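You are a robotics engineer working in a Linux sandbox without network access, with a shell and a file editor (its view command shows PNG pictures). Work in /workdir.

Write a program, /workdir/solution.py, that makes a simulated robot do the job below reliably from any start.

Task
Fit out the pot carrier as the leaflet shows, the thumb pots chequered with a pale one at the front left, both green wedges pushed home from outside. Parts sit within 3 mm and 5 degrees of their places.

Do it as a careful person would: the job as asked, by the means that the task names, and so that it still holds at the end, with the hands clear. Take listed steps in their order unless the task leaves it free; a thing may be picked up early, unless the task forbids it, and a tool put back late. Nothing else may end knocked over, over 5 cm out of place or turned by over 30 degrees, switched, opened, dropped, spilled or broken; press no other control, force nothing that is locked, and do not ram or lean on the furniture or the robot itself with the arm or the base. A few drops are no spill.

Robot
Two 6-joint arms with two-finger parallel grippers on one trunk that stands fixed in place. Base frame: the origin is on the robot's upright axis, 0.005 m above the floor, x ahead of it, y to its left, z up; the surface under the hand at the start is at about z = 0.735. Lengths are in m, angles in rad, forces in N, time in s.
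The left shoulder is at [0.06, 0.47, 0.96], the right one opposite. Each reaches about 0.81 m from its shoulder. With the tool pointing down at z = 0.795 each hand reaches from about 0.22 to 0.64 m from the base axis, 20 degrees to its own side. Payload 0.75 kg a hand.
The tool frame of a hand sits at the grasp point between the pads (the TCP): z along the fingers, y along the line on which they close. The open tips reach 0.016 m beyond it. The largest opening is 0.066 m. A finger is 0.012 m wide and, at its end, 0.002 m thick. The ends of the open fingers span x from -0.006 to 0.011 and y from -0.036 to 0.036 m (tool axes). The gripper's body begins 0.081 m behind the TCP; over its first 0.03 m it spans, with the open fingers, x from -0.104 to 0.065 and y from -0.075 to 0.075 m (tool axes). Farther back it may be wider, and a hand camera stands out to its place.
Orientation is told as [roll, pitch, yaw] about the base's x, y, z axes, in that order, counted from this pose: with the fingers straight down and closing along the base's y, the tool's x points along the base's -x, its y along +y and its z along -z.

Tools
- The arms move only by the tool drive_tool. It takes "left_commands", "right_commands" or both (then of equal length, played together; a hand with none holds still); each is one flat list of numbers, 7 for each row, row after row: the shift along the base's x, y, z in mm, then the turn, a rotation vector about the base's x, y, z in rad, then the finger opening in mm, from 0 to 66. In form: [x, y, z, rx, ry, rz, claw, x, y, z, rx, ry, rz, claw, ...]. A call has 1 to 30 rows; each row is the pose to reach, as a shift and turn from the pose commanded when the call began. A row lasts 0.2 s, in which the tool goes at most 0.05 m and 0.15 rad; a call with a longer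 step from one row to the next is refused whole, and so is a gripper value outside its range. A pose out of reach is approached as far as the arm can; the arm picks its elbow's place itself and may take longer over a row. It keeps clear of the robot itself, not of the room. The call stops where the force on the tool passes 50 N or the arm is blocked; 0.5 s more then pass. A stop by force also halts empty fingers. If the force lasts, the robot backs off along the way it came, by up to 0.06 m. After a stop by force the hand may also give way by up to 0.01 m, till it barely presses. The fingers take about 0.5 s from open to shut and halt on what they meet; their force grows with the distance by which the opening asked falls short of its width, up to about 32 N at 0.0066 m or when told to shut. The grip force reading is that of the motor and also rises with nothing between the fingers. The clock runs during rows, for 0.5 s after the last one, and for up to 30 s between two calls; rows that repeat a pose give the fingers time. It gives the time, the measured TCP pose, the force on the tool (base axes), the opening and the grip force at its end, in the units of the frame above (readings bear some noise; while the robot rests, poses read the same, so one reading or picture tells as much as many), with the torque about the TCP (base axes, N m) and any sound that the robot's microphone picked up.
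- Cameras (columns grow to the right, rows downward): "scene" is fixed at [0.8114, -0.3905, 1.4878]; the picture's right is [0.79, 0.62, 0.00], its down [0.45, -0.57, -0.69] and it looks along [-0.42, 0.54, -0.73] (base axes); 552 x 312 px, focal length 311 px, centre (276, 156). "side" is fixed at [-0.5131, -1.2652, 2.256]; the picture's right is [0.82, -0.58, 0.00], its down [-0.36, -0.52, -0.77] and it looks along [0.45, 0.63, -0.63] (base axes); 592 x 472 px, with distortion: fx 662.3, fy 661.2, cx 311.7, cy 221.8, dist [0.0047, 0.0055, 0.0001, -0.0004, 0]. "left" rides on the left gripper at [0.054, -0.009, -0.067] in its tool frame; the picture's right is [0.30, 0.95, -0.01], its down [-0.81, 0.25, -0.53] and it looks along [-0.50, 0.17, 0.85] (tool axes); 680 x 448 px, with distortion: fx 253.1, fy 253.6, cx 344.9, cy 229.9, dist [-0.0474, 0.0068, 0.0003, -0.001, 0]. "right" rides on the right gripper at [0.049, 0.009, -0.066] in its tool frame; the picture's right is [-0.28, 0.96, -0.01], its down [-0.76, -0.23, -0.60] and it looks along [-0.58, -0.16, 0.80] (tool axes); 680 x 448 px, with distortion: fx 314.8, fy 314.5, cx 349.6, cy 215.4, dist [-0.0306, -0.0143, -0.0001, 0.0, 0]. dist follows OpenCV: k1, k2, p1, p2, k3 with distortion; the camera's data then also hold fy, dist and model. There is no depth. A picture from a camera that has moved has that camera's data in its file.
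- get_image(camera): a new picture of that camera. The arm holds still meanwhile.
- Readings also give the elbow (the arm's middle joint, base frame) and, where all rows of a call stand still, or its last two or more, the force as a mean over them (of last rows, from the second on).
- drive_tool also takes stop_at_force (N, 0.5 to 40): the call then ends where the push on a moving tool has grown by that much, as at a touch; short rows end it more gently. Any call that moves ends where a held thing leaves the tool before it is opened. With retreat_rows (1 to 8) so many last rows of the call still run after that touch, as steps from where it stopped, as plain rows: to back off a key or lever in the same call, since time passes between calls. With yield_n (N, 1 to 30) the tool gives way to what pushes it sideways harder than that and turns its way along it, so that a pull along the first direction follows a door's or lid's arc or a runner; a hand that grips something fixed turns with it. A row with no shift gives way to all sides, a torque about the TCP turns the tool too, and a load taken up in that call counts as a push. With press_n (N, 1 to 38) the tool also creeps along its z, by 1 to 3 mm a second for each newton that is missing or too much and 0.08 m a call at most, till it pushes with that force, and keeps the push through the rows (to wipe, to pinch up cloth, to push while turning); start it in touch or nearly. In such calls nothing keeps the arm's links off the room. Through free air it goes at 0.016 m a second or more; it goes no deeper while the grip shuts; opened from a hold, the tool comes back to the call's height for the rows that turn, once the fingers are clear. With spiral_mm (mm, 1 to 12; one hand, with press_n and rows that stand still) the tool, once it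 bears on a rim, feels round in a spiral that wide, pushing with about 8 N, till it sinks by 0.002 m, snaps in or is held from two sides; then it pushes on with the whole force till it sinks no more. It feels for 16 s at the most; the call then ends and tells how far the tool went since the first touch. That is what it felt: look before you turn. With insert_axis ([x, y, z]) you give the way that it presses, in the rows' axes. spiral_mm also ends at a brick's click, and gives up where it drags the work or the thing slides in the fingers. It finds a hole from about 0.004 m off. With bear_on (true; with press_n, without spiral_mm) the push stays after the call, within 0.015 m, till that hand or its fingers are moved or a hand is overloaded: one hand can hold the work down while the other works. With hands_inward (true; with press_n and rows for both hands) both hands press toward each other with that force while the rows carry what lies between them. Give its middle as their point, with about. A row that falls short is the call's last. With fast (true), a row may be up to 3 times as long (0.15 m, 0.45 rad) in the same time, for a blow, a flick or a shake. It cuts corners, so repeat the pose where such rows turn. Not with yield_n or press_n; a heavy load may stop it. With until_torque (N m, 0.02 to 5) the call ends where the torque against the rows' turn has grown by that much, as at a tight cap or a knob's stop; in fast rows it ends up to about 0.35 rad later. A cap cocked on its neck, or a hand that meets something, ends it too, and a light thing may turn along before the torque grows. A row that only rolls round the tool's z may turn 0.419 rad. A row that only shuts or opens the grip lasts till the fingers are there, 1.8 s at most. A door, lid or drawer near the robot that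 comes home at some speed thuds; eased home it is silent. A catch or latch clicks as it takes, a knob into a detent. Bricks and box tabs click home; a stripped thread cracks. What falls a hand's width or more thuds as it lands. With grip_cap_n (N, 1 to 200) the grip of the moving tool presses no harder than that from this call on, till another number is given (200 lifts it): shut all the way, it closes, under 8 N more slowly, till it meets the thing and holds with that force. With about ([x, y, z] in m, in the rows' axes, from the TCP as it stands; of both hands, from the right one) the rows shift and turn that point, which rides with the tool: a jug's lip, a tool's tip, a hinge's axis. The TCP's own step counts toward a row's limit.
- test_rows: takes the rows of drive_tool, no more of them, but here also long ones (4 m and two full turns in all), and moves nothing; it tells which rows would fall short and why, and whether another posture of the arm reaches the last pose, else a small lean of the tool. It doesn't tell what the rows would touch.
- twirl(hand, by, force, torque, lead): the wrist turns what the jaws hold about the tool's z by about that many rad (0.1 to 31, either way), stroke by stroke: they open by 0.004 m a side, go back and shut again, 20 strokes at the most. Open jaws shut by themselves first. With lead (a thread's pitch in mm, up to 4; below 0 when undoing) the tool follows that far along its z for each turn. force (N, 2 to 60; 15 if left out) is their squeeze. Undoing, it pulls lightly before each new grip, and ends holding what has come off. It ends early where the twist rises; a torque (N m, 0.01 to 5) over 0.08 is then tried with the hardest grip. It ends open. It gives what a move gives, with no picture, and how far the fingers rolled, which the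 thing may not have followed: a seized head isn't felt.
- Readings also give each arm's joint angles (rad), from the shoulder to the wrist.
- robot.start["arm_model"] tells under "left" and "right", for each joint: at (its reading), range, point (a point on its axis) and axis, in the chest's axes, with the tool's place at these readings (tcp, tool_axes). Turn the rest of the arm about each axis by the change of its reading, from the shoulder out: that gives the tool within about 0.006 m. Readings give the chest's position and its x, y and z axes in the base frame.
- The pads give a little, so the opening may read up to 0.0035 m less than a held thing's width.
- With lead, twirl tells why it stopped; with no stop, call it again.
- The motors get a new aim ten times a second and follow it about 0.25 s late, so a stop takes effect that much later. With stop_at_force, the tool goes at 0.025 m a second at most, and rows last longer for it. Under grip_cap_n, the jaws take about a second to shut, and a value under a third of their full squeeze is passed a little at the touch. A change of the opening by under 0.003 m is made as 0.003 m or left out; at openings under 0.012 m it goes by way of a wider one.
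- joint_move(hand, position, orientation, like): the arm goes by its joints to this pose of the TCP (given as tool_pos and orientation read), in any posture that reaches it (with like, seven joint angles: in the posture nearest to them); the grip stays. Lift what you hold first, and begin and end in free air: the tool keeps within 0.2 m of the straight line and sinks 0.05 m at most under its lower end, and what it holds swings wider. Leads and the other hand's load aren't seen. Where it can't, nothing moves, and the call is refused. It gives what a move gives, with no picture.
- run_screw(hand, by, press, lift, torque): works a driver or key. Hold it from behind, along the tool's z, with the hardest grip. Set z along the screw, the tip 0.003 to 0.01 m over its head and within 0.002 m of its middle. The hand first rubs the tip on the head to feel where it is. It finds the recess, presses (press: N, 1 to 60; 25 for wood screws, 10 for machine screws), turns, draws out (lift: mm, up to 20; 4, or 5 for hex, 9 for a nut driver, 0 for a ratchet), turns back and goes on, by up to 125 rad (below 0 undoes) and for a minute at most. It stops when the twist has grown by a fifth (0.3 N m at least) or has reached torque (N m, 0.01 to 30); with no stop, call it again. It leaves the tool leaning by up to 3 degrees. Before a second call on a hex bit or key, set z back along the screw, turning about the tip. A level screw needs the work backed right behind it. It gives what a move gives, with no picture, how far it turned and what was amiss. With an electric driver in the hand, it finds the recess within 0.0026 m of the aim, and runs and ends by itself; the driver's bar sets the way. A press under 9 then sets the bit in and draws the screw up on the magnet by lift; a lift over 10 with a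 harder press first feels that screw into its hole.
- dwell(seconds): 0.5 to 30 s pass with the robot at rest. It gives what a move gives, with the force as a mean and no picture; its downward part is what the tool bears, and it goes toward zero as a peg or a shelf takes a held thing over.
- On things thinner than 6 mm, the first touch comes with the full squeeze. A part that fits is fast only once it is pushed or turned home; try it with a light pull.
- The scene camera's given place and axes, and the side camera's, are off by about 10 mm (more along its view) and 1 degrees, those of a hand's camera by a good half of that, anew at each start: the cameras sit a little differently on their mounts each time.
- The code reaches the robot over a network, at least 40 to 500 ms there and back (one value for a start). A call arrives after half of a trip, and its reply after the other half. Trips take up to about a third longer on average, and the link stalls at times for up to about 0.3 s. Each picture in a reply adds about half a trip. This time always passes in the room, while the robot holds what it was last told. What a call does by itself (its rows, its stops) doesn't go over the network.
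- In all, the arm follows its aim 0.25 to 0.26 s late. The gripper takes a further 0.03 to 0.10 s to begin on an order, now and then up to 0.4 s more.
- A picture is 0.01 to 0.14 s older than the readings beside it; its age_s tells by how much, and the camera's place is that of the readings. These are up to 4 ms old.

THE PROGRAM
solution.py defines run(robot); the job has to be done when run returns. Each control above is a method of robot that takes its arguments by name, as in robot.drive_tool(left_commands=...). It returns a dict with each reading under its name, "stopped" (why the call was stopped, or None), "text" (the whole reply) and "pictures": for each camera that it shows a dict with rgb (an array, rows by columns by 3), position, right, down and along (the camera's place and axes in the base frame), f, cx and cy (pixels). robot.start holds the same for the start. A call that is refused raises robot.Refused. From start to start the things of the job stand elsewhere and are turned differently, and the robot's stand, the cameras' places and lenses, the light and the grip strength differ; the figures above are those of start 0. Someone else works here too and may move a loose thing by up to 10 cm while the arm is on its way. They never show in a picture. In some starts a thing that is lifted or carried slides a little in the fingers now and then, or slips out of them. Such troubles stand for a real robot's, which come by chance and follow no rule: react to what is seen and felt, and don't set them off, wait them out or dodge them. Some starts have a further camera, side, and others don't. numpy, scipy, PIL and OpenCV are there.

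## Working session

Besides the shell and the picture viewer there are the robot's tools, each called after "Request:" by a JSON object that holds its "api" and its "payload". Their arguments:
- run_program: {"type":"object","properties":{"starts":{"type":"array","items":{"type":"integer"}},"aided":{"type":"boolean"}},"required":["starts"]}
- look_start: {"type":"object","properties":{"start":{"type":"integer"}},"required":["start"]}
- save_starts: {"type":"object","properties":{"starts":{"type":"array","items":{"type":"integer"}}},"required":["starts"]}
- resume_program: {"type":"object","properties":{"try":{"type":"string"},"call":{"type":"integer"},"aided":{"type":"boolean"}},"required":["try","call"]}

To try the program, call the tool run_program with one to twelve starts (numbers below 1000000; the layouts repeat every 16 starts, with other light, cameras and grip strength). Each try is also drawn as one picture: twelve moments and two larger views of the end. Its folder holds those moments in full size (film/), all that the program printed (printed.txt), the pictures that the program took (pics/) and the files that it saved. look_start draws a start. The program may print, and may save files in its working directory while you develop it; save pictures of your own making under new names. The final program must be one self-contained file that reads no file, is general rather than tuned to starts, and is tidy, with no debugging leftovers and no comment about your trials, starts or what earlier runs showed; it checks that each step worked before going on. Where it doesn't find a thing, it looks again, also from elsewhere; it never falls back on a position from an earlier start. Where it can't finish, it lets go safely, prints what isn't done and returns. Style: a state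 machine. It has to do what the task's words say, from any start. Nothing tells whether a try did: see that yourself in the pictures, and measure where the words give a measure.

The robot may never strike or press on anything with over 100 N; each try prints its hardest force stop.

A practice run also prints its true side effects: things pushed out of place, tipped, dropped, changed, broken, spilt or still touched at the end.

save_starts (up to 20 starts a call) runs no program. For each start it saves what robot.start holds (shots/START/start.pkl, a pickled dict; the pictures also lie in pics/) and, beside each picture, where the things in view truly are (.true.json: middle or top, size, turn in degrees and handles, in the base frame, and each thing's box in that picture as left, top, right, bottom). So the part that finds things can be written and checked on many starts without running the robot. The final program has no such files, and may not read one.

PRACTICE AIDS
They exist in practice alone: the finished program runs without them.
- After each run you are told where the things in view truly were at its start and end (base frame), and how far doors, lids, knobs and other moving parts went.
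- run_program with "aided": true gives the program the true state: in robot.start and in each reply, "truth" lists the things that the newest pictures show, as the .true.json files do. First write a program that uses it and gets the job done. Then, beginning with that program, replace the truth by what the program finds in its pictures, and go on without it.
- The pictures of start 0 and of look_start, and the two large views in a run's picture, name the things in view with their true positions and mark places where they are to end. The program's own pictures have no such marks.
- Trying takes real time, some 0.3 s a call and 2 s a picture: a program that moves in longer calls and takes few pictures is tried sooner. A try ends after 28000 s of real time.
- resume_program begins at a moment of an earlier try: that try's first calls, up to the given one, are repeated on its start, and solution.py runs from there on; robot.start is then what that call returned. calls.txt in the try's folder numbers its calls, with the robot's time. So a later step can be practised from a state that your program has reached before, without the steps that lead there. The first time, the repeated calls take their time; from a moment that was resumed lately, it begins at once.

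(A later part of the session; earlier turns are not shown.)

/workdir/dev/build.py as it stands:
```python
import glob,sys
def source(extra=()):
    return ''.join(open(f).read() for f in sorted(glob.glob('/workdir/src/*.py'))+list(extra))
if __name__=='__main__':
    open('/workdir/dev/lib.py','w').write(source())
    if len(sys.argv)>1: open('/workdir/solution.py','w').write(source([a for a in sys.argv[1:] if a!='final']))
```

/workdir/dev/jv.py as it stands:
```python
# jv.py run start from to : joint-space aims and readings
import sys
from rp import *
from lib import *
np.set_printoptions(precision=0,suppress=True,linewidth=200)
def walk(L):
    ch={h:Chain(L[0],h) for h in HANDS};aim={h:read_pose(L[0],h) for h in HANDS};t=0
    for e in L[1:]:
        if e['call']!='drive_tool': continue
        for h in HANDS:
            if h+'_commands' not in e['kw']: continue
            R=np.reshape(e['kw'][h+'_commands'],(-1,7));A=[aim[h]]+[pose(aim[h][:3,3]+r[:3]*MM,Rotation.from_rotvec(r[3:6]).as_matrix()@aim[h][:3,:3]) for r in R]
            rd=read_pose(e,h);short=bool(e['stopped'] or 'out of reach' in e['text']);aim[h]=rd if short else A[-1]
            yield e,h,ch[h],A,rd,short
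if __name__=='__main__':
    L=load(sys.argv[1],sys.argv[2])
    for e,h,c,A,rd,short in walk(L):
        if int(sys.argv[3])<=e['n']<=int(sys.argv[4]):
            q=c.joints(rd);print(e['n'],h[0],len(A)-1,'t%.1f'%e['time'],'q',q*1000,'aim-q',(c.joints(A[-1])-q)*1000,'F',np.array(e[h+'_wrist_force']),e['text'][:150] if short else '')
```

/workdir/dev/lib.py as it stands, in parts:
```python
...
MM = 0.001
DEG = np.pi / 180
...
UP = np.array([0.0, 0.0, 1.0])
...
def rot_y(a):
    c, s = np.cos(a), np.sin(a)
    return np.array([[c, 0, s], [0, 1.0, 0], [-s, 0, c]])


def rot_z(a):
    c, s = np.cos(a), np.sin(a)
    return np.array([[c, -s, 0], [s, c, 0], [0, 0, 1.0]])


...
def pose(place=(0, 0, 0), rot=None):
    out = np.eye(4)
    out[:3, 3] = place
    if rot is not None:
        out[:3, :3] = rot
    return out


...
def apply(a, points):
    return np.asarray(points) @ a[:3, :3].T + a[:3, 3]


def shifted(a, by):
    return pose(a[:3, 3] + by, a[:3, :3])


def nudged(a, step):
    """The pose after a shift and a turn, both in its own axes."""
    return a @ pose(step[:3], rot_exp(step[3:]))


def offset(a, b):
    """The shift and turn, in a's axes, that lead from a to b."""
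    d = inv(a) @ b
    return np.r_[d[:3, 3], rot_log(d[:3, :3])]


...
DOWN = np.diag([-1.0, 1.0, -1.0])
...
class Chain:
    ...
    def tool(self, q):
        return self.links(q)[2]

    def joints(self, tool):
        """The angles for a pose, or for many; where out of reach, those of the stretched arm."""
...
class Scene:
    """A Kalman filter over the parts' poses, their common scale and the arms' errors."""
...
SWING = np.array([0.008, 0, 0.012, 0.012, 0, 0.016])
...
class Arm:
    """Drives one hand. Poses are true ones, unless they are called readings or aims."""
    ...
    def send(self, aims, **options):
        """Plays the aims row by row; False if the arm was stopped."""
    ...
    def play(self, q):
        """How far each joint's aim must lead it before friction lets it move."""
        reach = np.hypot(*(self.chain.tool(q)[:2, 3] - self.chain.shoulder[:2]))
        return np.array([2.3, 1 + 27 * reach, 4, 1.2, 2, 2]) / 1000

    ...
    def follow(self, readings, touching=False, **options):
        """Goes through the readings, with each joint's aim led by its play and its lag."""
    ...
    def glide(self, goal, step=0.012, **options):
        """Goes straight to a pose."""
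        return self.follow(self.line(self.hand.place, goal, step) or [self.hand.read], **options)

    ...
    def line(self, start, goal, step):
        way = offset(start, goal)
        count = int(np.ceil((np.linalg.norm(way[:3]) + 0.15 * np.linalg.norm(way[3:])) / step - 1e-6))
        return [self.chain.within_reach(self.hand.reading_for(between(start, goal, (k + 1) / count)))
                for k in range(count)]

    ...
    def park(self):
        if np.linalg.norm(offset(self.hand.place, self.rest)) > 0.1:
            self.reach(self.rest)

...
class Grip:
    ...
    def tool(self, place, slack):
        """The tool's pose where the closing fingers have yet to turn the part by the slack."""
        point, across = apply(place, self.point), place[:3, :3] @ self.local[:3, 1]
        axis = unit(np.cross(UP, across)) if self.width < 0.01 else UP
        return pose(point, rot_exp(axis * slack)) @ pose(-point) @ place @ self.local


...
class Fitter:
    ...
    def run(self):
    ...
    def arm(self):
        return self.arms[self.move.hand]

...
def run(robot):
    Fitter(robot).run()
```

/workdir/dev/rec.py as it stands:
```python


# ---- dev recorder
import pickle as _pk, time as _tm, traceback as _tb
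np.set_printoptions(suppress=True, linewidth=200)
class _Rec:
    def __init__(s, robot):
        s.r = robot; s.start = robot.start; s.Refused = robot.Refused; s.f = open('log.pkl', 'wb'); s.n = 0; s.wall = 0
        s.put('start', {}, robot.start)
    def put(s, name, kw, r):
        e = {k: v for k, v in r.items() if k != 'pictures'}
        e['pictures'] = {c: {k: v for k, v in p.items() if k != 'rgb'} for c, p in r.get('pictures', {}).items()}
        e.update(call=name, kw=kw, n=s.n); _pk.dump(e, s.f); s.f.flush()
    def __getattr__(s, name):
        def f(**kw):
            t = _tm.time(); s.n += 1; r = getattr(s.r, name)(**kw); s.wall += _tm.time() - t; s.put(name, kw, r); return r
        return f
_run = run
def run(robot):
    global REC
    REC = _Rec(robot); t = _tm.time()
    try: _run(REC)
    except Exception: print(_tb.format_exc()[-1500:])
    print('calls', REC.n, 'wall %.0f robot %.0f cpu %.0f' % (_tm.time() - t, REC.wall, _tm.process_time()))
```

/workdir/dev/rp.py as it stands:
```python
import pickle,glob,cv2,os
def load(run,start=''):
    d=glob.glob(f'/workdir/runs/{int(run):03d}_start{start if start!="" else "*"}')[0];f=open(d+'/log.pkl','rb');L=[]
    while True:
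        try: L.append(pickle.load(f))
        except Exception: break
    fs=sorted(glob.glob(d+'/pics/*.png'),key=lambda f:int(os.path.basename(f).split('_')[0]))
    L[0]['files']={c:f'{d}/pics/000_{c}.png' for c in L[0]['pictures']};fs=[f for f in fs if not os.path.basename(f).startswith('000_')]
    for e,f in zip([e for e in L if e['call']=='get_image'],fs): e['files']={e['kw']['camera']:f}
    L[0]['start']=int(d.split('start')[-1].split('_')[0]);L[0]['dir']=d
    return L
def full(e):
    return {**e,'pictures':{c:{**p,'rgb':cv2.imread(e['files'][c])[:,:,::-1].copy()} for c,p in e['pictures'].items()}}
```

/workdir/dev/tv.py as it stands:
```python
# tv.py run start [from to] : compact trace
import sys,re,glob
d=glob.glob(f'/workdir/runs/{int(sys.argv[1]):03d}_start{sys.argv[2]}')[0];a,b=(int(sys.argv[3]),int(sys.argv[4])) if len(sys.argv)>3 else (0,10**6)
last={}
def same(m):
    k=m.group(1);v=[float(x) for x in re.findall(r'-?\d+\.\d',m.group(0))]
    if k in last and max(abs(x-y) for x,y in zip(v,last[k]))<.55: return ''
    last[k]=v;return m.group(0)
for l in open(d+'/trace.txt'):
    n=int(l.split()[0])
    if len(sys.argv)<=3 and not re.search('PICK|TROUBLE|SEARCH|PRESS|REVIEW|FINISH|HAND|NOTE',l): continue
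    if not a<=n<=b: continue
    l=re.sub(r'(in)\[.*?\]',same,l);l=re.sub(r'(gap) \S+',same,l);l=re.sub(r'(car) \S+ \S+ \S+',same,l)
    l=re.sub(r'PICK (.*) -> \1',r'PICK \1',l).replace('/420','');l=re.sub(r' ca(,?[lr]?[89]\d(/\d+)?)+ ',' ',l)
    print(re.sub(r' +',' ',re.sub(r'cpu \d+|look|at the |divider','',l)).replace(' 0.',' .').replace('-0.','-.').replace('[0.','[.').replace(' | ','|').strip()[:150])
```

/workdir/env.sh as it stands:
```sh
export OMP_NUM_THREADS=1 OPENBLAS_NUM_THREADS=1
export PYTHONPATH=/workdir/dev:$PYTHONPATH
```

```bash
cd /workdir && . env.sh && python3 dev/tv.py 13 36 22 110 | cut -c1-140; python3 dev/jv.py 13 36 22 100 | grep -A3 "time:" | cut -c1-150| head; python3 - <<'E'
from rp import *
for e in load(13,36):
    if e.get('stopped'): print(e['n'],e['stopped'][:150])
E
```

```text
23 r
23 CHOOSE
23 PICK long left at [.584 .557 .737] x 19 tilt 0 slack -36 open 33
27 l lo96 tool[-1.0 90.5 -154.9|.2 -.4 1.3]
28 GRIP
29 l lo98 tool[3.3 -.8 -30.6|.1 -.2 .2]
31 l lo97 tool[4.3 -2.0 -4.5|.3 .2 .8]
33 l lo96 tool[3.9 -1.9 -4.5|.0 .5 1.5]
35 l lo97 tool[3.9 -2.0 -4.5|-.1 .7 1.7]
37 l lo95 tool[3.6 -1.9 -4.6|-.2 1.0 2.1]
39 l lo95 tool[3.6 -2.1 -4.6|-.1 .9 2.2]
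41 l lo96 tool[3.6 -2.1 -4.5|-.1 .9 2.2]
43 l lo96 tool[4.0 -1.4 -5.3|-.3 1.1 2.6]
45 l lo96 tool[4.0 -1.5 -5.5|-.8 1.4 2.6]
46 TROUBLE the fingers don't get round the long
46 RECOVER
47 CHOOSE
47 PICK long left at [.584 .557 .738] x 19 tilt 0 slack -36 open 33
49 l lo96 tool[-5.3 92.3 -151.3|-.8 -1.1 -.7]
50 GRIP
51 l lo98 tool[-2.4 1.7 -31.7|.0 -.2 -.9]
53 l lo98 tool[-1.0 1.0 -6.7|-.3 -.6 .3]
55 l lo97 tool[-1.3 1.2 -6.4|-.2 -.7 .4]
57 l lo99 tool[-1.7 1.2 -6.0|-.3 -.7 .5]
59 l lo98 tool[-2.0 1.3 -5.5|-.3 -.4 .4]
61 l lo98 tool[-2.1 1.3 -5.5|-.3 -.5 .5]
63 l lo98 tool[-2.2 1.2 -5.3|-.3 -.7 .4]
65 l lo97 tool[-2.3 1.3 -5.2|-.3 -.7 .4]
67 l lo98 tool[-2.3 1.2 -5.2|-.2 -.7 .4]
68 TROUBLE the fingers don't get round the long
68 RECOVER
69 CHOOSE
69 PICK long left at [.584 .557 .738] x 19 tilt 0 slack -36 open 33
71 l lo!22 tool[.1 87.4 -148.3|.5 -.0 -.5]
73 l lo!23 tool[-10.0 32.8 -135.5|8.6 8.9 -27.6]
75 l lo!41 tool[-15.8 -9.4 -148.8|-.5 1.5 -92.1]
75 TROUBLE the long is no longer where it was
75 RECOVER
76 CHOOSE
76 SEARCH
78 l
80 l
82 l
84 moved si [. .3 .8] [-1.3 . .1]
84 l
84 CHOOSE
84 SEARCH
86 l
88 l
90 l
92 l
94 l
96 l
99 r
101 r
103 r
105 r
105 CHOOSE
105 SEARCH
108 l
110 l
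42 l 3 t108.0 q [ -76.  857. 1365.  699. 1115. -386.] aim-q [  36.   45.  -40.   38.  -58. -117.] F [-6. -0.  6.] time: 108.0
left_tool_pos: [0.5587, 0.5478, 0.7668]
left_orientation: [0.618, 0.063, -0.05]
left_wrist_force: [-5.6, -0.3, 6.2]
--
44 l 3 t109.2 q [ -79.  863. 1357.  704. 1127. -390.] aim-q [  39.   38.  -28.   33.  -70. -114.] F [-5. -0.  7.] time: 109.2
left_tool_pos: [0.5587, 0.5476, 0.7669]
left_orientation: [0.627, 0.068, -0.047]
left_wrist_force: [-4.9, -0.3, 6.7]
--
42 stopped in row 3 (left hand): the force on the tool passed its limit at 58 N (the readings are from after the stop); the commanded pose is now the mea
44 stopped in row 3 (left hand): the force on the tool passed its limit at 55 N (the readings are from after the stop); the commanded pose is now the mea
46 stopped in row 3 (left hand): the force on the tool passed its limit at 59 N (the readings are from after the stop); the commanded pose is now the mea
```

```bash
cd /workdir && . env.sh && python3 - <<'E'
import pickle,glob,numpy as np
for f in sorted(glob.glob('runs/01[23]_*/scene002[0-9].pkl')):
    w=pickle.load(open(f,'rb'))['ground']['wall'];print(f[5:16],w.round(3),'y@.3 %.3f y@.6 %.3f'%tuple((-w[3]-w[0]*x)/w[1] for x in(.3,.6)))
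E
python3 dev/ov.py 13 36 10,12,29,33 0.9 2
```

```text
012_start32 [-0.053  0.999  0.    -0.62 ] y@.3 0.637 y@.6 0.653
012_start34 [ 0.105  0.995  0.    -0.725] y@.3 0.697 y@.6 0.666
012_start35 [ 0.095  0.995  0.    -0.701] y@.3 0.676 y@.6 0.647
012_start39 [ 0.036  0.999  0.    -0.646] y@.3 0.636 y@.6 0.625
013_start33 [ 0.    1.    0.   -0.57] y@.3 0.570 y@.6 0.570
013_start36 [ 0.    1.    0.   -0.57] y@.3 0.570 y@.6 0.570
013_start37 [ 0.053  0.999  0.    -0.622] y@.3 0.607 y@.6 0.591
013_start38 [ 0.     1.     0.    -0.605] y@.3 0.605 y@.6 0.605
013_start44 [ 0.     1.     0.    -0.665] y@.3 0.665 y@.6 0.665
```

View /workdir/v/a.png

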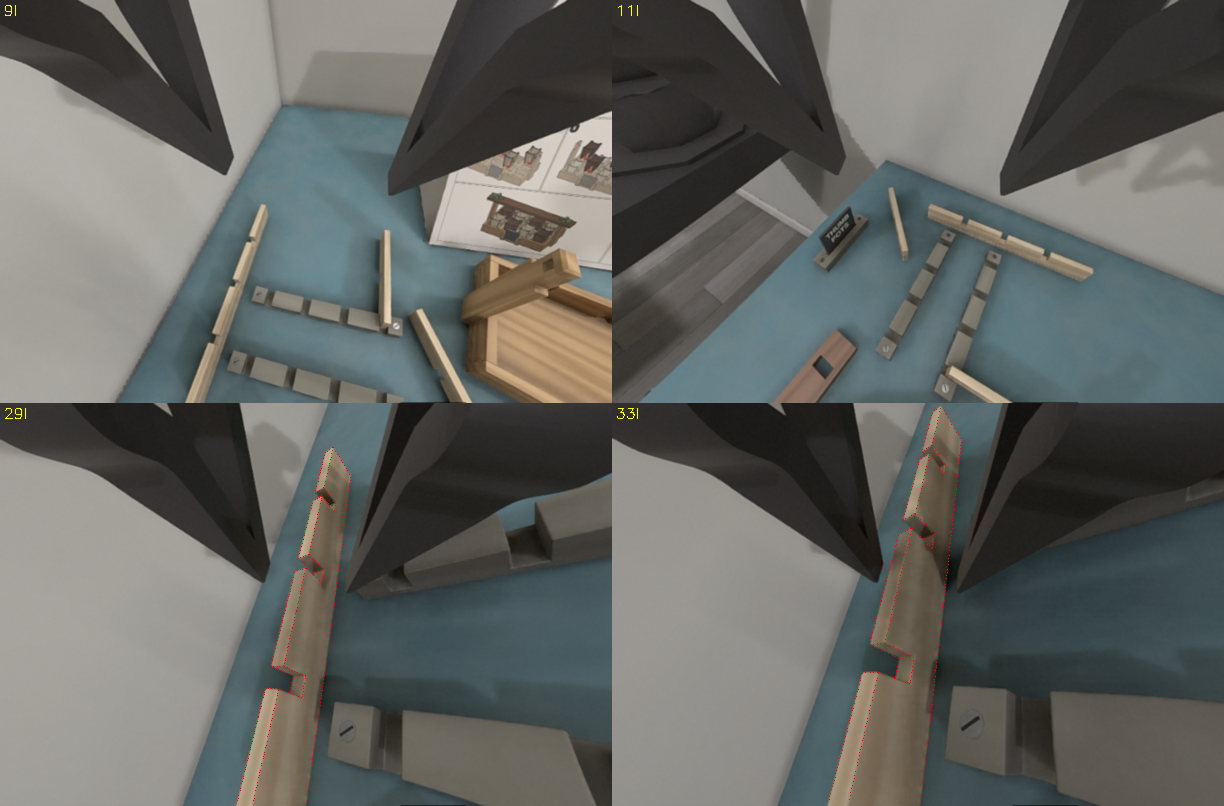

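```bash
cd /workdir && . env.sh && for s in 33 36 37 38; do echo == $s; python3 dev/tv.py 13 $s | grep -B1 -e TROUBLE -e NOTE| grep -v '^--' | uniq -f1 | cut -c1-110; done; for k in sign 'short div' 'long div' handle; do echo $k; python3 dev/ent.py "$k" 13; done
```

```text
== 33
337 PICK pale pot 1 front left at [.361 .079 .736] x 0 tilt 20 slack 0 open 65
373 NOTE closer pale pot 1 front [3.8 .3 .4|-.0 -.1 -.3]
378 PICK pale pot 1 front left at [.521 .241 .743] x 0 tilt 20 slack 0 open 65
400 NOTE closer pale pot 1 front [1.7 -2.0 -.0|-.2 -.1 .0]
405 PICK pale pot 1 front left at [.518 .243 .743] x 0 tilt 20 slack 0 open 65
431 NOTE closer pale pot 1 front [.8 -2.1 -.1|-.2 .0 .2]
436 PICK pale pot 1 front left at [.518 .244 .743] x 0 tilt 20 slack 0 open 65
460 NOTE closer pale pot 1 front [2.2 -.4 .0|-.2 -.2 -.0]
549 PICK pale pot 3 front left at [.358 .06 .736] x 0 tilt 10 slack 0 open 64
580 NOTE closer pale pot 3 front [-1.3 -1.2 -.5|.4 -.1 -.4]
609 PICK pale pot 4 back -> table right at [ .645 -.009 .735] x 0 tilt 60 slack -36 open 66
625 TROUBLE there is no place to set the pot down
635 SEARCH
643 NOTE skip pale pot 4 back
798 PICK dark pot 4 front left at [ .38 -.06 .736] x 0 tilt 20 slack 0 open 65
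832 NOTE closer dark pot 4 front [1.1 -1.2 -.7|.3 .2 .2]
963 PICK right wedge right at [ .378 -.003 .737] x -15 tilt 40 slack 0 open 45
1024 TROUBLE the wedge won't go in
1028 NOTE aside
1061 PICK right wedge right at [ .541 -.059 .736] x -15 tilt 40 slack 0 open 45
1103 TROUBLE the wedge has slid in the fingers
1107 NOTE aside
1115 TROUBLE the wedge has slid in the fingers
1118 TROUBLE there is no place to set the wedge down
1133 PICK right wedge right at [ .558 -.098 .736] x -15 tilt 50 slack 0 open 45
1213 TROUBLE the wedge has slid in the fingers
1217 NOTE aside
1231 PICK right wedge -> table right at [ .559 -.1 .736] x -15 tilt 30 slack 0 open 45
1257 NOTE skip right wedge
== 36
23 PICK long left at [.584 .557 .737] x 19 tilt 0 slack -36 open 33
46 TROUBLE the fingers don't get round the long
47 PICK long left at [.584 .557 .738] x 19 tilt 0 slack -36 open 33
68 TROUBLE the fingers don't get round the long
69 PICK long left at [.584 .557 .738] x 19 tilt 0 slack -36 open 33
75 TROUBLE the long is no longer where it was
151 SEARCH
176 NOTE skip long
462 PICK pale pot 2 back left at [ .46 -.023 .738] x 0 tilt 20 slack -20 open 64
504 NOTE closer pale pot 2 back [-1.3 -3.1 .5|-.0 -.1 -.9]
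509 PICK pale pot 2 back left at [.593 .168 .746] x 0 tilt 20 slack 0 open 64
531 NOTE closer pale pot 2 back [-1.7 -1.5 .6|-.0 -.1 1.0]
664 PICK pale pot 4 back left at [ .343 -.118 .738] x 0 tilt 30 slack 0 open 65
696 NOTE closer pale pot 4 back [-1.2 -1.5 -.0|.3 -.1 -.0]
701 PICK pale pot 4 back left at [.552 .04 .746] x 0 tilt 30 slack 7 open 65
729 NOTE closer pale pot 4 back [-1.4 1.2 -.5|.4 -.1 .6]
846 PICK dark pot 3 back left at [ .378 -.059 .739] x 0 tilt 20 slack 0 open 65
875 NOTE closer dark pot 3 back [-.1 2.2 -.1|-1.2 -.0 -.2]
957 REVIEW
963 NOTE closer pale pot 1 front [-2.7 1.0 -.1|-.2 .2 1.9]
967 PICK pale pot 1 front left at [.508 .226 .746] x 0 tilt 20 slack -7 open 51
995 NOTE closer pale pot 1 front [2.9 -1.2 -.1|-.0 .2 -.7]
1000 PICK pale pot 1 front left at [.505 .22 .746] x 0 tilt 20 slack 0 open 51
1022 NOTE closer pale pot 1 front [.8 -1.6 -.0|-.1 .2 -.2]
1138 PICK right wedge right at [.341 .06 .739] x -15 tilt 40 slack 0 open 45
1202 TROUBLE the wedge won't go in
== 37
67 PICK middle short left at [.544 .516 .744] x -26 tilt 10 slack -10 open 34
160 TROUBLE the short won't go in
209 TROUBLE the arm doesn't hold the short steady
213 NOTE aside
587 PICK pale pot 3 front left at [ .32 -.08 .746] x 0 tilt 20 slack 0 open 66
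636 TROUBLE the pot doesn't come down on its place
659 NOTE closer pale pot 3 front [-.7 1.5 .1|-.8 .1 -.2]
692 PICK pale pot 4 back left at [ .339 -.08 .745] x 0 tilt 30 slack 0 open 66
736 NOTE closer pale pot 4 back [.9 1.4 -.4|-.3 -.1 -.1]
769 PICK dark pot 1 back left at [ .319 -.08 .745] x 0 tilt 20 slack 0 open 66
782 TROUBLE the left arm has no free way
786 NOTE aside
798 PICK dark pot 1 back left at [.641 .338 .745] x 0 tilt 20 slack 0 open 66
811 TROUBLE the left arm has no free way
815 NOTE aside
829 PICK dark pot 1 back left at [.639 .338 .745] x 0 tilt 20 slack 0 open 66
839 NOTE aside
851 PICK dark pot 1 back left at [.645 .338 .745] x 0 tilt 20 slack 0 open 66
863 NOTE aside
875 PICK dark pot 1 back left at [.64 .339 .745] x 0 tilt 20 slack 0 open 66
892 TROUBLE the left arm has no free way
896 NOTE aside
910 NOTE skip dark pot 1 back
910 PICK dark pot 2 front left at [.621 .32 .745] x 0 tilt 0 slack 0 open 66
950 NOTE closer dark pot 2 front [-1.6 -.1 -.5|-.3 -.2 .1]
981 PICK dark pot 3 back left at [ .319 -.08 .745] x 0 tilt 20 slack 0 open 66
1019 NOTE closer dark pot 3 back [.3 -2.9 -.1|.0 -.1 .6]
1056 PICK dark pot 4 front right at [ .58 -.205 .745] x 0 tilt 40 slack 0 open 66
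1117 NOTE closer dark pot 4 front [2.5 -3.3 .9|.1 -.2 -.6]
1122 PICK dark pot 4 front left at [.494 .026 .753] x 0 tilt 40 slack 7 open 52
1153 NOTE closer dark pot 4 front [.1 -2.1 .1|-.2 .1 -.3]
1186 REVIEW
1191 NOTE closer pale pot 3 front [-2.1 1.3 .0|-.4 -.0 -.7]
1195 PICK pale pot 3 front left at [.49 .088 .753] x 0 tilt 10 slack 0 open 52
1217 NOTE closer pale pot 3 front [1.5 1.3 -.5|-.4 -.1 -.2]
1222 PICK pale pot 3 front left at [.49 .084 .753] x 0 tilt 10 slack 0 open 52
1246 NOTE closer pale pot 3 front [2.2 1.1 -.5|-.3 -.0 -.1]
1251 PICK pale pot 3 front left at [.49 .084 .753] x 0 tilt 10 slack 0 open 52
1277 NOTE closer pale pot 3 front [3.4 -.4 -.4|-.4 -.1 -.1]
1282 PICK pale pot 3 front left at [.488 .082 .753] x 0 tilt 10 slack 0 open 52
1304 NOTE closer pale pot 3 front [1.6 .9 -.4|-.2 -.1 -.6]
== 38
182 PICK right short -> table left at [.658 .475 .746] x 0 tilt 10 slack 0 open 33
211 TROUBLE the short has slid in the fingers
235 NOTE aside
464 PICK pale pot 3 front left at [ .439 -.039 .746] x 0 tilt 30 slack 0 open 64
491 NOTE closer pale pot 3 front [3.3 1.4 .5|-1.0 -.2 -.5]
496 PICK pale pot 3 front left at [.544 .132 .753] x 0 tilt 30 slack 0 open 64
520 NOTE closer pale pot 3 front [1.2 -2.5 -.4|-.4 -.0 -.5]
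576 PICK dark pot 1 back left at [ .358 -.068 .745] x 0 tilt 20 slack 0 open 66
594 TROUBLE the left arm has no free way
598 NOTE aside
612 PICK dark pot 1 back left at [.641 .361 .745] x 0 tilt 20 slack 0 open 66
625 TROUBLE the left arm has no free way
629 NOTE aside
643 PICK dark pot 1 back left at [.639 .359 .745] x 0 tilt 20 slack 0 open 66
658 TROUBLE the left arm has no free way
662 NOTE aside
676 PICK dark pot 1 back left at [.64 .36 .745] x 0 tilt 20 slack 0 open 66
693 TROUBLE the left arm has no free way
697 NOTE aside
711 PICK dark pot 1 back left at [.64 .359 .745] x 0 tilt 20 slack 0 open 66
730 TROUBLE the left arm has no free way
734 NOTE aside
748 PICK dark pot 1 back left at [.639 .36 .745] x 0 tilt 20 slack 0 open 66
761 TROUBLE the left arm has no free way
765 NOTE aside
779 NOTE skip dark pot 1 back
934 PICK left wedge left at [.324 .151 .745] x -15 tilt 0 slack 0 open 45
979 NOTE closer left wedge [-1.4 .7 .6|.7 .0 .2]
1002 PICK right wedge left at [.331 .003 .745] x -15 tilt 40 slack -10 open 45
1070 NOTE closer right wedge [-4.1 -.5 .0|-1.2 -.5 2.4]
sign
013_start33 +-.5,1.0,.1 =-.8,.6,-1.2 |
013_start36 +-.5,-.3,.2 =-.8,-.3,-.1 |
013_start37 x-.3,-.7,-.2 x-.9,-1.0,.1 x-.9,-1.4,.5 x-1.7,-.3,.7 x-1.0,-.5,.3 x1.4,-2.7,-.3 +.4,-.5,-.1 =-.4,-.2,-.6 |
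013_start38 +1.0,.3,-.1 =.3,.4,-.2 |
013_start44 x-1.0,.4,.3 x-.9,-.6,-.0 x-.7,-.5,-.4 x-1.3,-.2,1.0 x-.6,1.1,.0 +.2,-.1,-.4 =1.0,.6,-.6 |
tries 16 ok 5.0 ok mean [ 0.12  0.08 25.66  0.08 -0.14 -0.06] sd [0.57 0.53 1.21 0.17 0.34 0.21]
feed 10 [-0.14 -0.12  4.85 -0.02  0.05 -0.14] [0.54 0.6  5.37 0.16 0.35 0.27]
short div
013_start33 x3.3,-2.3,.3 x-3.8,2.0,-.1 +.4,.4,-.1 =.8,.2,-.1 | x-1.8,.1,-.1 x2.2,-1.3,-.2 x.8,-.6,.0 +-.6,-.5,-.4 =-.7,-.3,-.4 | x.9,-.5,-.3 x-1.1,.8,-.1 x-.1,-1.6,.9 x-.5,-.9,.3 x-.6,3.8,-.1 x3.8,-.2,-.3 +.4,-.1,.0 =-.3,.7,.1 |
013_start36 +-.4,.2,.3 =.4,-.4,-.1 | x1.6,.9,.5 +-.1,-.0,.0 =.5,-.5,-.1 | x-2.9,2.3,-.0 x.1,.9,-.3 x-.8,.6,-.2 x.7,-1.6,-.8 x-2.8,.1,.4 +.7,-.0,.2 =.3,.4,-.1 |
013_start37 x.6,1.1,.0 x-1.6,1.7,-.9 x.5,-.9,-.8 x.7,.7,-.1 x.2,.7,-.3 x-.2,-.1,-.4 x-1.4,-1.6,-.7 x-1.1,.9,-.7 x.0,-2.2,-.2 +.3,-.4,.1 =-.1,-.5,-.1 | +-.8,.4,-.0 =-1.0,-.8,-.5 | +.7,-.4,.1 =.1,.7,-.2 |
013_start38 +-.1,.3,.1 =.6,-.3,-.0 | x-.3,.3,-.1 +-.2,-.1,.0 =.5,.6,-.3 | +.6,.4,-.1 =.2,.6,-.2 |
013_start44 +.4,.6,-.1 =-.3,.6,-.1 | +.3,-.1,.1 =.0,.0,-.2 | +-.2,.4,.0 =.4,-.5,-.2 |
tries 42 ok 15.0 ok mean [ 0.09  0.07 25.05 -0.01  0.41  0.01] sd [0.46 0.33 1.65 0.2  0.93 0.15]
feed 31 [ 0.24 -0.15  4.96 -0.1   0.13 -0.03] [0.5  0.37 5.02 0.2  0.43 0.16]
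long div
013_start33 x-.3,-.5,-.1 +-.3,-.6,.1 =-.3,-.3,-.0 |
013_start37 x-.8,.3,.1 +-.0,.6,.0 =-.4,.2,-.1 |
013_start38 x-.3,-.5,.0 +-.5,-.6,-.2 =.6,-.1,.0 |
013_start44 +.0,-.0,-.2 =-.2,-.3,-.1 |
tries 7 ok 4.0 ok mean [-0.2  -0.15 25.75 -0.03  0.   -0.08] sd [0.21 0.5  1.03 0.15 0.07 0.13]
feed 10 [-0.07 -0.13  4.39 -0.15  0.01 -0.07] [0.27 0.24 4.89 0.33 0.14 0.19]
handle
013_start33 x.2,-.3,.1 +.8,.3,-.1 =-.1,.3,.3 |
013_start36 x.6,.7,-.1 +.2,.3,.0 =-.8,.0,.4 |
013_start37 x-.5,-1.7,-.1 +.1,.3,-.2 =-.4,-.2,.3 |
013_start38 +-.7,-.4,-.0 =-.3,-.3,.3 |
013_start44 +-.7,.6,.0 =-.4,.7,.4 |
tries 8 ok 5.0 ok mean [-0.06  0.22 24.04  0.14 -0.12 -0.06] sd [0.57 0.33 1.35 0.1  0.1  0.08]
feed 13 [-0.5  -0.28  3.79  0.12 -0.07 -0.07] [0.39 0.42 3.9  0.33 0.1  0.12]
```

```bash
cd /workdir && . env.sh
python3 dev/jv.py 13 37 86 135 | cut -c1-110; python3 dev/tv.py 13 37 86 135 | sed 's/.*sh[^ ]* //' | cut -c1-40 | tr '\n' ' '
```

```text
86 l 2 t173.5 q [-695.  698. 1293.  181. 1060. 2464.] aim-q [  0.  -6.  11.   4. -43.  -5.] F [-4.  4. -0.] 
89 l 9 t176.6 q [-696.  718. 1311.  194. 1015. 2446.] aim-q [ -2.  -7.  20.   3. -45.  -7.] F [ 0. -0.  2.] 
92 l 9 t179.8 q [-696.  719. 1305.  189. 1026. 2457.] aim-q [ -4.  -7.  19.   7. -51. -17.] F [-2.  2.  1.] 
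95 l 9 t182.9 q [-699.  723. 1287.  192. 1031. 2439.] aim-q [ -2. -12.  37.   6. -60. -10.] F [ 1. -1.  1.] 
98 l 9 t186.0 q [-700.  714. 1310.  191. 1013. 2448.] aim-q [  0.  -7.  29.   7. -52. -12.] F [ 1. -0.  1.] 
101 l 9 t189.1 q [-697.  725. 1307.  198. 1009. 2440.] aim-q [ -1.   0.  32.   4. -60. -11.] F [-4.  2.  8.] 
104 l 9 t192.2 q [-699.  723. 1294.  194. 1029. 2438.] aim-q [  2. -10.  36.   5. -59.  -6.] F [ 0. -1.  1.] 
107 l 9 t195.3 q [-697.  717. 1311.  200. 1010. 2441.] aim-q [ -1.  -6.  28.   2. -49.  -8.] F [ 1. -2.  2.] 
110 l 9 t198.5 q [-703.  720. 1310.  202. 1012. 2430.] aim-q [  2. -10.  32.   2. -53.  -5.] F [ 1. -1.  2.] 
113 l 9 t201.6 q [-701.  712. 1335.  215.  979. 2431.] aim-q [ -1.   2.  29.   3. -59. -19.] F [-5.  4. 13.] 
116 l 9 t204.7 q [-701.  718. 1313.  212.  993. 2422.] aim-q [ -2. -11.  32.   6. -50.  -7.] F [ 1. -1.  2.] 
119 l 9 t207.8 q [-709.  710. 1328.  227.  982. 2409.] aim-q [  0. -10.  31.   6. -52.  -8.] F [ 0. -0.  2.] 
122 l 9 t211.0 q [-706.  717. 1328.  226.  968. 2415.] aim-q [ -1.  -2.  35.   9. -58. -18.] F [-2.  1.  9.] 
125 l 9 t214.1 q [-708.  706. 1331.  231.  983. 2395.] aim-q [ -1.  -7.  31.   6. -56. -11.] F [ 2. -0.  2.] 
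128 l 9 t217.2 q [-706.  714. 1325.  231.  981. 2393.] aim-q [ -3. -11.  35.   6. -58. -10.] F [ 0. -0.  2.] 
131 l 9 t220.4 q [-713.  705. 1336.  233.  974. 2388.] aim-q [  2.  -6.  28.   3. -53.  -4.] F [ 0. -1.  2.] 
134 l 9 t223.5 q [-706.  707. 1337.  225.  977. 2400.] aim-q [ -0.  -5.  23.   9. -53. -11.] F [0. 1. 2.] 
[ .3 -.1 1.4] [.1 .6 . ] [-1.6 1.4 48.7|.1 .6 -.2] in[-.5 .7 -.3| 88 ENTER [-.4 1.6 34.2|.0 -.2 .0] [-1.4 1.5 33.8|.2 .3 -.3] [2.0 -1.6 37.5|-.1 -.4 .4] [-.7 -1.2 36.0|-.2 -.4 -.2] [.3 . .7] [ . -. .] [.6 1.1 31.9|-.0 -.4 .0] [-.4 . .6] [.1 .3 . ] [.3 -.6 36.3|.0 .0 .3] [-. . .5] [.1 .4 . ] [.8 1.5 35.1|-.1 -.1 -.1] [-.4 -. .9] [.1 1. .1] [-.6 -.6 34.4|.0 .7 .1] in[.3 .7 -.6|-5. 115 moved ca [.7 2.2 .1] [-. -. .3] [-.4 .1 -.3] [.1 .4 . ] [-1.6 1.7 31.7|-.0 -.1 -.9] in[-.3 .7 -. [-.2 .1 .5] [.1 .7 .1] [1.3 .2 34.7|-.3 .4 -.2] in[-.2 .8 -.4|- [-.9 -.7 35.2|.0 -.2 -.3] [.5 -.9 32.0|-.1 -.1 -.8] [-1.4 1.0 36.5|.1 -.1 .2] [.1 1.2 34.2|.0 -.1 .5] [-2.2 -1.2 35.9|-.1 -.3 .2] 
```

```bash
cd /workdir && . env.sh && cat dev/x_hop.py; cat > dev/hopsd.py <<'E'
from jv import *
np.set_printoptions(precision=1)
for d in sorted(glob.glob(f'/workdir/runs/{int(sys.argv[1]):03d}_start*')):
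    L=load(sys.argv[1],d.split('start')[1]);D=[];last=None;X=[]
    for e,h,c,A,rd,short in walk(L):
        hop=len(A)>=10 and abs((A[-1]-A[-2])[2,3]+.004)<.001 and abs((A[-3]-A[-4])[2,3]+.005)<.001 and e[h+'_wrist_force'][2]<4
        v=c.joints(A[-1])-c.joints(rd);x=offset(A[-1],rd)[:3];x=(A[-1]-rd)[:3,3]
        if hop and last is not None and abs(A[-1][2,3]-last[1])<.004: D.append(v-last[0]);X.append(x-last[2])
        last=(v,A[-1][2,3],x) if hop else None
    if D: print(d[-7:],len(D),np.median(np.abs(D),0)*1048,np.median(np.abs(X),0)*1048)
E
python3 dev/hopsd.py 13
```

```text
def run(robot):
    import pickle
    scene = Scene(robot.start); arms = {h.name: Arm(robot, scene, h) for h in scene.hands.values()}
    arms['right'].park(); arm = arms['left']; ch = arm.chain; rnd = np.random.default_rng(1); out = []
    k = int(abs(robot.start['left_tool_pos'][0]) * 1e4) % 3
    P = [pose((0.42, 0.2, 0.97), rot_z(1.6) @ DOWN), pose((0.45, 0.2, 0.97), rot_y(-0.4) @ DOWN), pose((0.40, 0.3, 0.97), rot_z(-1.5) @ DOWN)]
    for pi in (0, 1):
        base = P[pi]; arm.follow(arm.line(arm.hand.place, shifted(base, UP * .03), 0.04)); arm.glide(base)
        for v in range(6):
            for rep in range(11):
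                goal = nudged(base, np.r_[rnd.normal(0, 0.7 * MM, 3), rnd.normal(0, 0.2 * DEG, 3)])
                path = [shifted(goal, UP * h * MM) for h in (8, 8, 8, 8, 4, 0)]
                Q = np.array([ch.joints(p) for p in path]); play = arm.play(Q[-1]); down = np.sign(Q[-1] - Q[0]) * (0, 1, 1, 0, 1, 0)
                push = np.array([-down, -down, down, down, down, down]) * play
                if v == 0: arm.follow(path[3:], touching=True)
                else:
                    d = np.zeros((6, 6))
                    if v == 2: d[:2] = (0.008, 0, 0, -0.016, 0, 0.016)
                    if v == 3: d[:2] = (0.008, 0, 0.012, 0.012, 0, 0.016)
                    if v == 4: d[:4] = np.outer((1, -.7, .45, -.25), (0.008, 0, 0.008, 0.008, 0, 0.008))
                    if v == 5: d[:2] = (0.016, 0, 0.02, -0.032, -0.02, 0.032); d[2] = d[1] / 3
                    arm.send([ch.tool(q) for q in Q + arm.lag + push + d])
                out.append((pi, v, goal, arm.hand.read))
    pickle.dump(out, open('hop.pkl', 'wb'))
    for pi in (0, 1):
        for v in range(6):
            E = np.array([np.r_[(apply(r, (0, 0, .04)) - apply(g, (0, 0, .04))) @ rot_z(ch.joints(g)[0]) / MM, offset(g, r)[3:] / DEG] for p, w, g, r in out if (p, w) == (pi, v)])[1:]
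            print(pi, v, E.std(0).round(2))
start33 48 [1.8 3.4 5.1 2.9 4.9 3.9] [0.8 0.9 1. ]
start36 39 [2.1 2.6 4.6 2.7 5.2 3.8] [0.9 0.9 1.1]
start37 72 [2.  3.5 6.4 2.7 5.4 3.3] [1.  0.9 0.7]
start38 16 [1.4 2.7 1.9 3.3 2.7 2.9] [0.5 0.4 1. ]
start44 16 [2.4 2.8 3.1 1.5 3.5 3. ] [0.6 0.8 0.6]
```

```bash
cd /workdir && . env.sh && cat > dev/x_hop.py <<'E'

def run(robot):
    import pickle
    scene = Scene(robot.start); arms = {h.name: Arm(robot, scene, h) for h in scene.hands.values()}
    arms['right'].park(); arm = arms['left']; ch = arm.chain; rnd = np.random.default_rng(1); out = []
    base = pose((0.5, 0.15, 0.95), rot_z(-0.6) @ rot_y(-0.2) @ DOWN); arm.follow(arm.line(arm.hand.place, shifted(base, UP * .03), 0.04)); arm.glide(base)
    N = 8
    for v in range(N):
        for rep in range(13):
            goal = nudged(base, np.r_[rnd.normal(0, 0.7 * MM, 3), rnd.normal(0, 0.2 * DEG, 3)] * (v not in (1, 7)))
            H = {0: (13, 13, 13, 13, 13, 13, 8, 4, 0), 2: (13, 13, 13, 11, 9, 7, 5, 4, 3, 2, 1, 0), 3: (13, 13, 13, 11, 9, 7, 5, 4, 3, 2, 1, 0, 0, 0, 0, 0),
                 4: (30, 30, 25, 20, 15, 10, 5, 0), 5: (0,) * 20, 6: (0,) * 14, 7: (0, 0, 0)}[v if v != 1 else 0]; H = np.array(H, float)
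            Q = np.array([ch.joints(shifted(goal, UP * h * MM)) for h in H]); play = arm.play(Q[-1]); down = np.sign(Q[-1] - Q[0]) * (0, 1, 1, 0, 1, 0)
            k = np.arange(len(H))
            if v < 2: Q[2:4] += SWING; Q += np.where(k > 3, 1, -1)[:, None] * down * play
            elif v < 5: Q += np.outer(H / 13, SWING) + down * play
            elif v == 5: Q += np.outer(np.cos(k * np.pi / 2 - np.pi / 4) * 1.41 * (1 - k / k[-1]), (.012, .045, .03, .02, .025, .025))
            elif v == 6: Q += np.outer(np.cos(k * np.pi) * (1 - k / k[-1]), (.012, .045, .03, .02, .025, .025))
            arm.send([ch.tool(q) for q in Q + arm.lag])
            out.append((v, goal, arm.hand.read))
    pickle.dump(out, open('hop.pkl', 'wb'))
    for v in range(N):
        E = np.array([np.r_[(apply(r, (0, 0, .04)) - apply(g, (0, 0, .04))) @ rot_z(ch.joints(g)[0]), ch.joints(r) - ch.joints(g)] / MM for w, g, r in out if w == v])[1:]
        print(v, E.std(0).round(1), E.mean(0)[3:].round(0))
E
python3 dev/build.py dev/x_hop.py dev/rec.py
```

```text
(no output)
```

Request:
{"api": "run_program", "payload": {"starts": [37], "aided": true}}

```text
start 37: the program ran to its end; ended at 331 s after 107 calls; force stops 0; side effects: none; picture: runs/014_start37/film.png
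truly, at the start (base frame, m): pot carrier middle [0.515, 0.149, 0.824], turned -98.0 degrees; long divider middle [0.512, 0.335, 0.765], turned -6.0 degrees; black sign middle [0.355, 0.418, 0.778], turned -96.0 degrees; short divider middle [0.609, 0.156, 0.761], turned -98.0 degrees; short divider middle [0.698, 0.359, 0.761], turned -115.0 degrees; short divider middle [0.546, 0.512, 0.761], turned 166.0 degrees; pale thumb pot middle [0.324, -0.107, 0.78], turned -98.0 degrees; dark thumb pot middle [0.572, -0.104, 0.78], turned -74.0 degrees; dark thumb pot middle [0.388, -0.176, 0.78], turned 62.0 degrees; pale thumb pot middle [0.4, -0.092, 0.78], turned -104.0 degrees; pale thumb pot middle [0.498, -0.059, 0.78], turned -127.0 degrees; dark thumb pot middle [0.504, -0.19, 0.78], turned -83.0 degrees; dark thumb pot middle [0.58, -0.208, 0.78], turned -123.0 degrees; pale thumb pot middle [0.398, -0.268, 0.78], turned -107.0 degrees; carrier handle middle [0.403, 0.132, 0.752], turned -95.0 degrees; locking wedge middle [0.319, 0.183, 0.75], turned -106.0 degrees
truly, at the end (base frame, m): pot carrier middle [0.515, 0.149, 0.824], turned -98.0 degrees; long divider middle [0.512, 0.335, 0.765], turned -6.0 degrees; black sign middle [0.355, 0.418, 0.778], turned -96.0 degrees; short divider middle [0.609, 0.156, 0.761], turned -98.0 degrees; short divider middle [0.698, 0.359, 0.761], turned -115.0 degrees; short divider middle [0.546, 0.512, 0.761], turned 166.0 degrees; pale thumb pot middle [0.324, -0.107, 0.78], turned -98.0 degrees; dark thumb pot middle [0.572, -0.104, 0.78], turned -74.0 degrees; dark thumb pot middle [0.388, -0.176, 0.78], turned 62.0 degrees; pale thumb pot middle [0.4, -0.092, 0.78], turned -104.0 degrees; pale thumb pot middle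 [0.498, -0.059, 0.78], turned -127.0 degrees; dark thumb pot middle [0.504, -0.19, 0.78], turned -83.0 degrees; dark thumb pot middle [0.58, -0.208, 0.78], turned -123.0 degrees; pale thumb pot middle [0.398, -0.268, 0.78], turned -107.0 degrees; carrier handle middle [0.403, 0.132, 0.752], turned -95.0 degrees; locking wedge middle [0.319, 0.183, 0.75], turned -106.0 degrees
0 [0.8 1.2 0.8 2.3 3.5 5.6 1.6 3.5 1.9] [-4. -3.  2.  2. -1. -2.]
1 [0.5 0.5 0.7 1.3 1.9 4.1 2.1 3.9 1.6] [-2. -4.  4.  1. -3.  1.]
2 [0.5 0.7 2.5 1.4 3.2 3.3 1.8 3.3 2.8] [-2.  6.  5.  2. -3.  3.]
3 [0.5 0.5 1.9 1.3 3.6 3.8 2.4 3.3 3.4] [-2.  6.  7.  2. -4.  1.]
4 [0.7 0.8 2.5 1.8 2.9 4.1 2.3 3.9 3.6] [-2.  6. -2.  3.  3.  2.]
5 [0.6 0.7 1.8 1.2 3.1 5.7 2.1 4.1 3.1] [-4. -8.  9. -1. -6.  1.]
6 [0.9 0.6 2.7 1.3 5.1 6.  1.6 4.2 2.4] [-5. -5.  7. -0. -4. -2.]
7 [0.  0.  0.  0.  0.  0.1 0.  0.1 0. ] [-2. -7.  9. -1. -7.  4.]
calls 107 wall 148 robot 148 cpu 2
```

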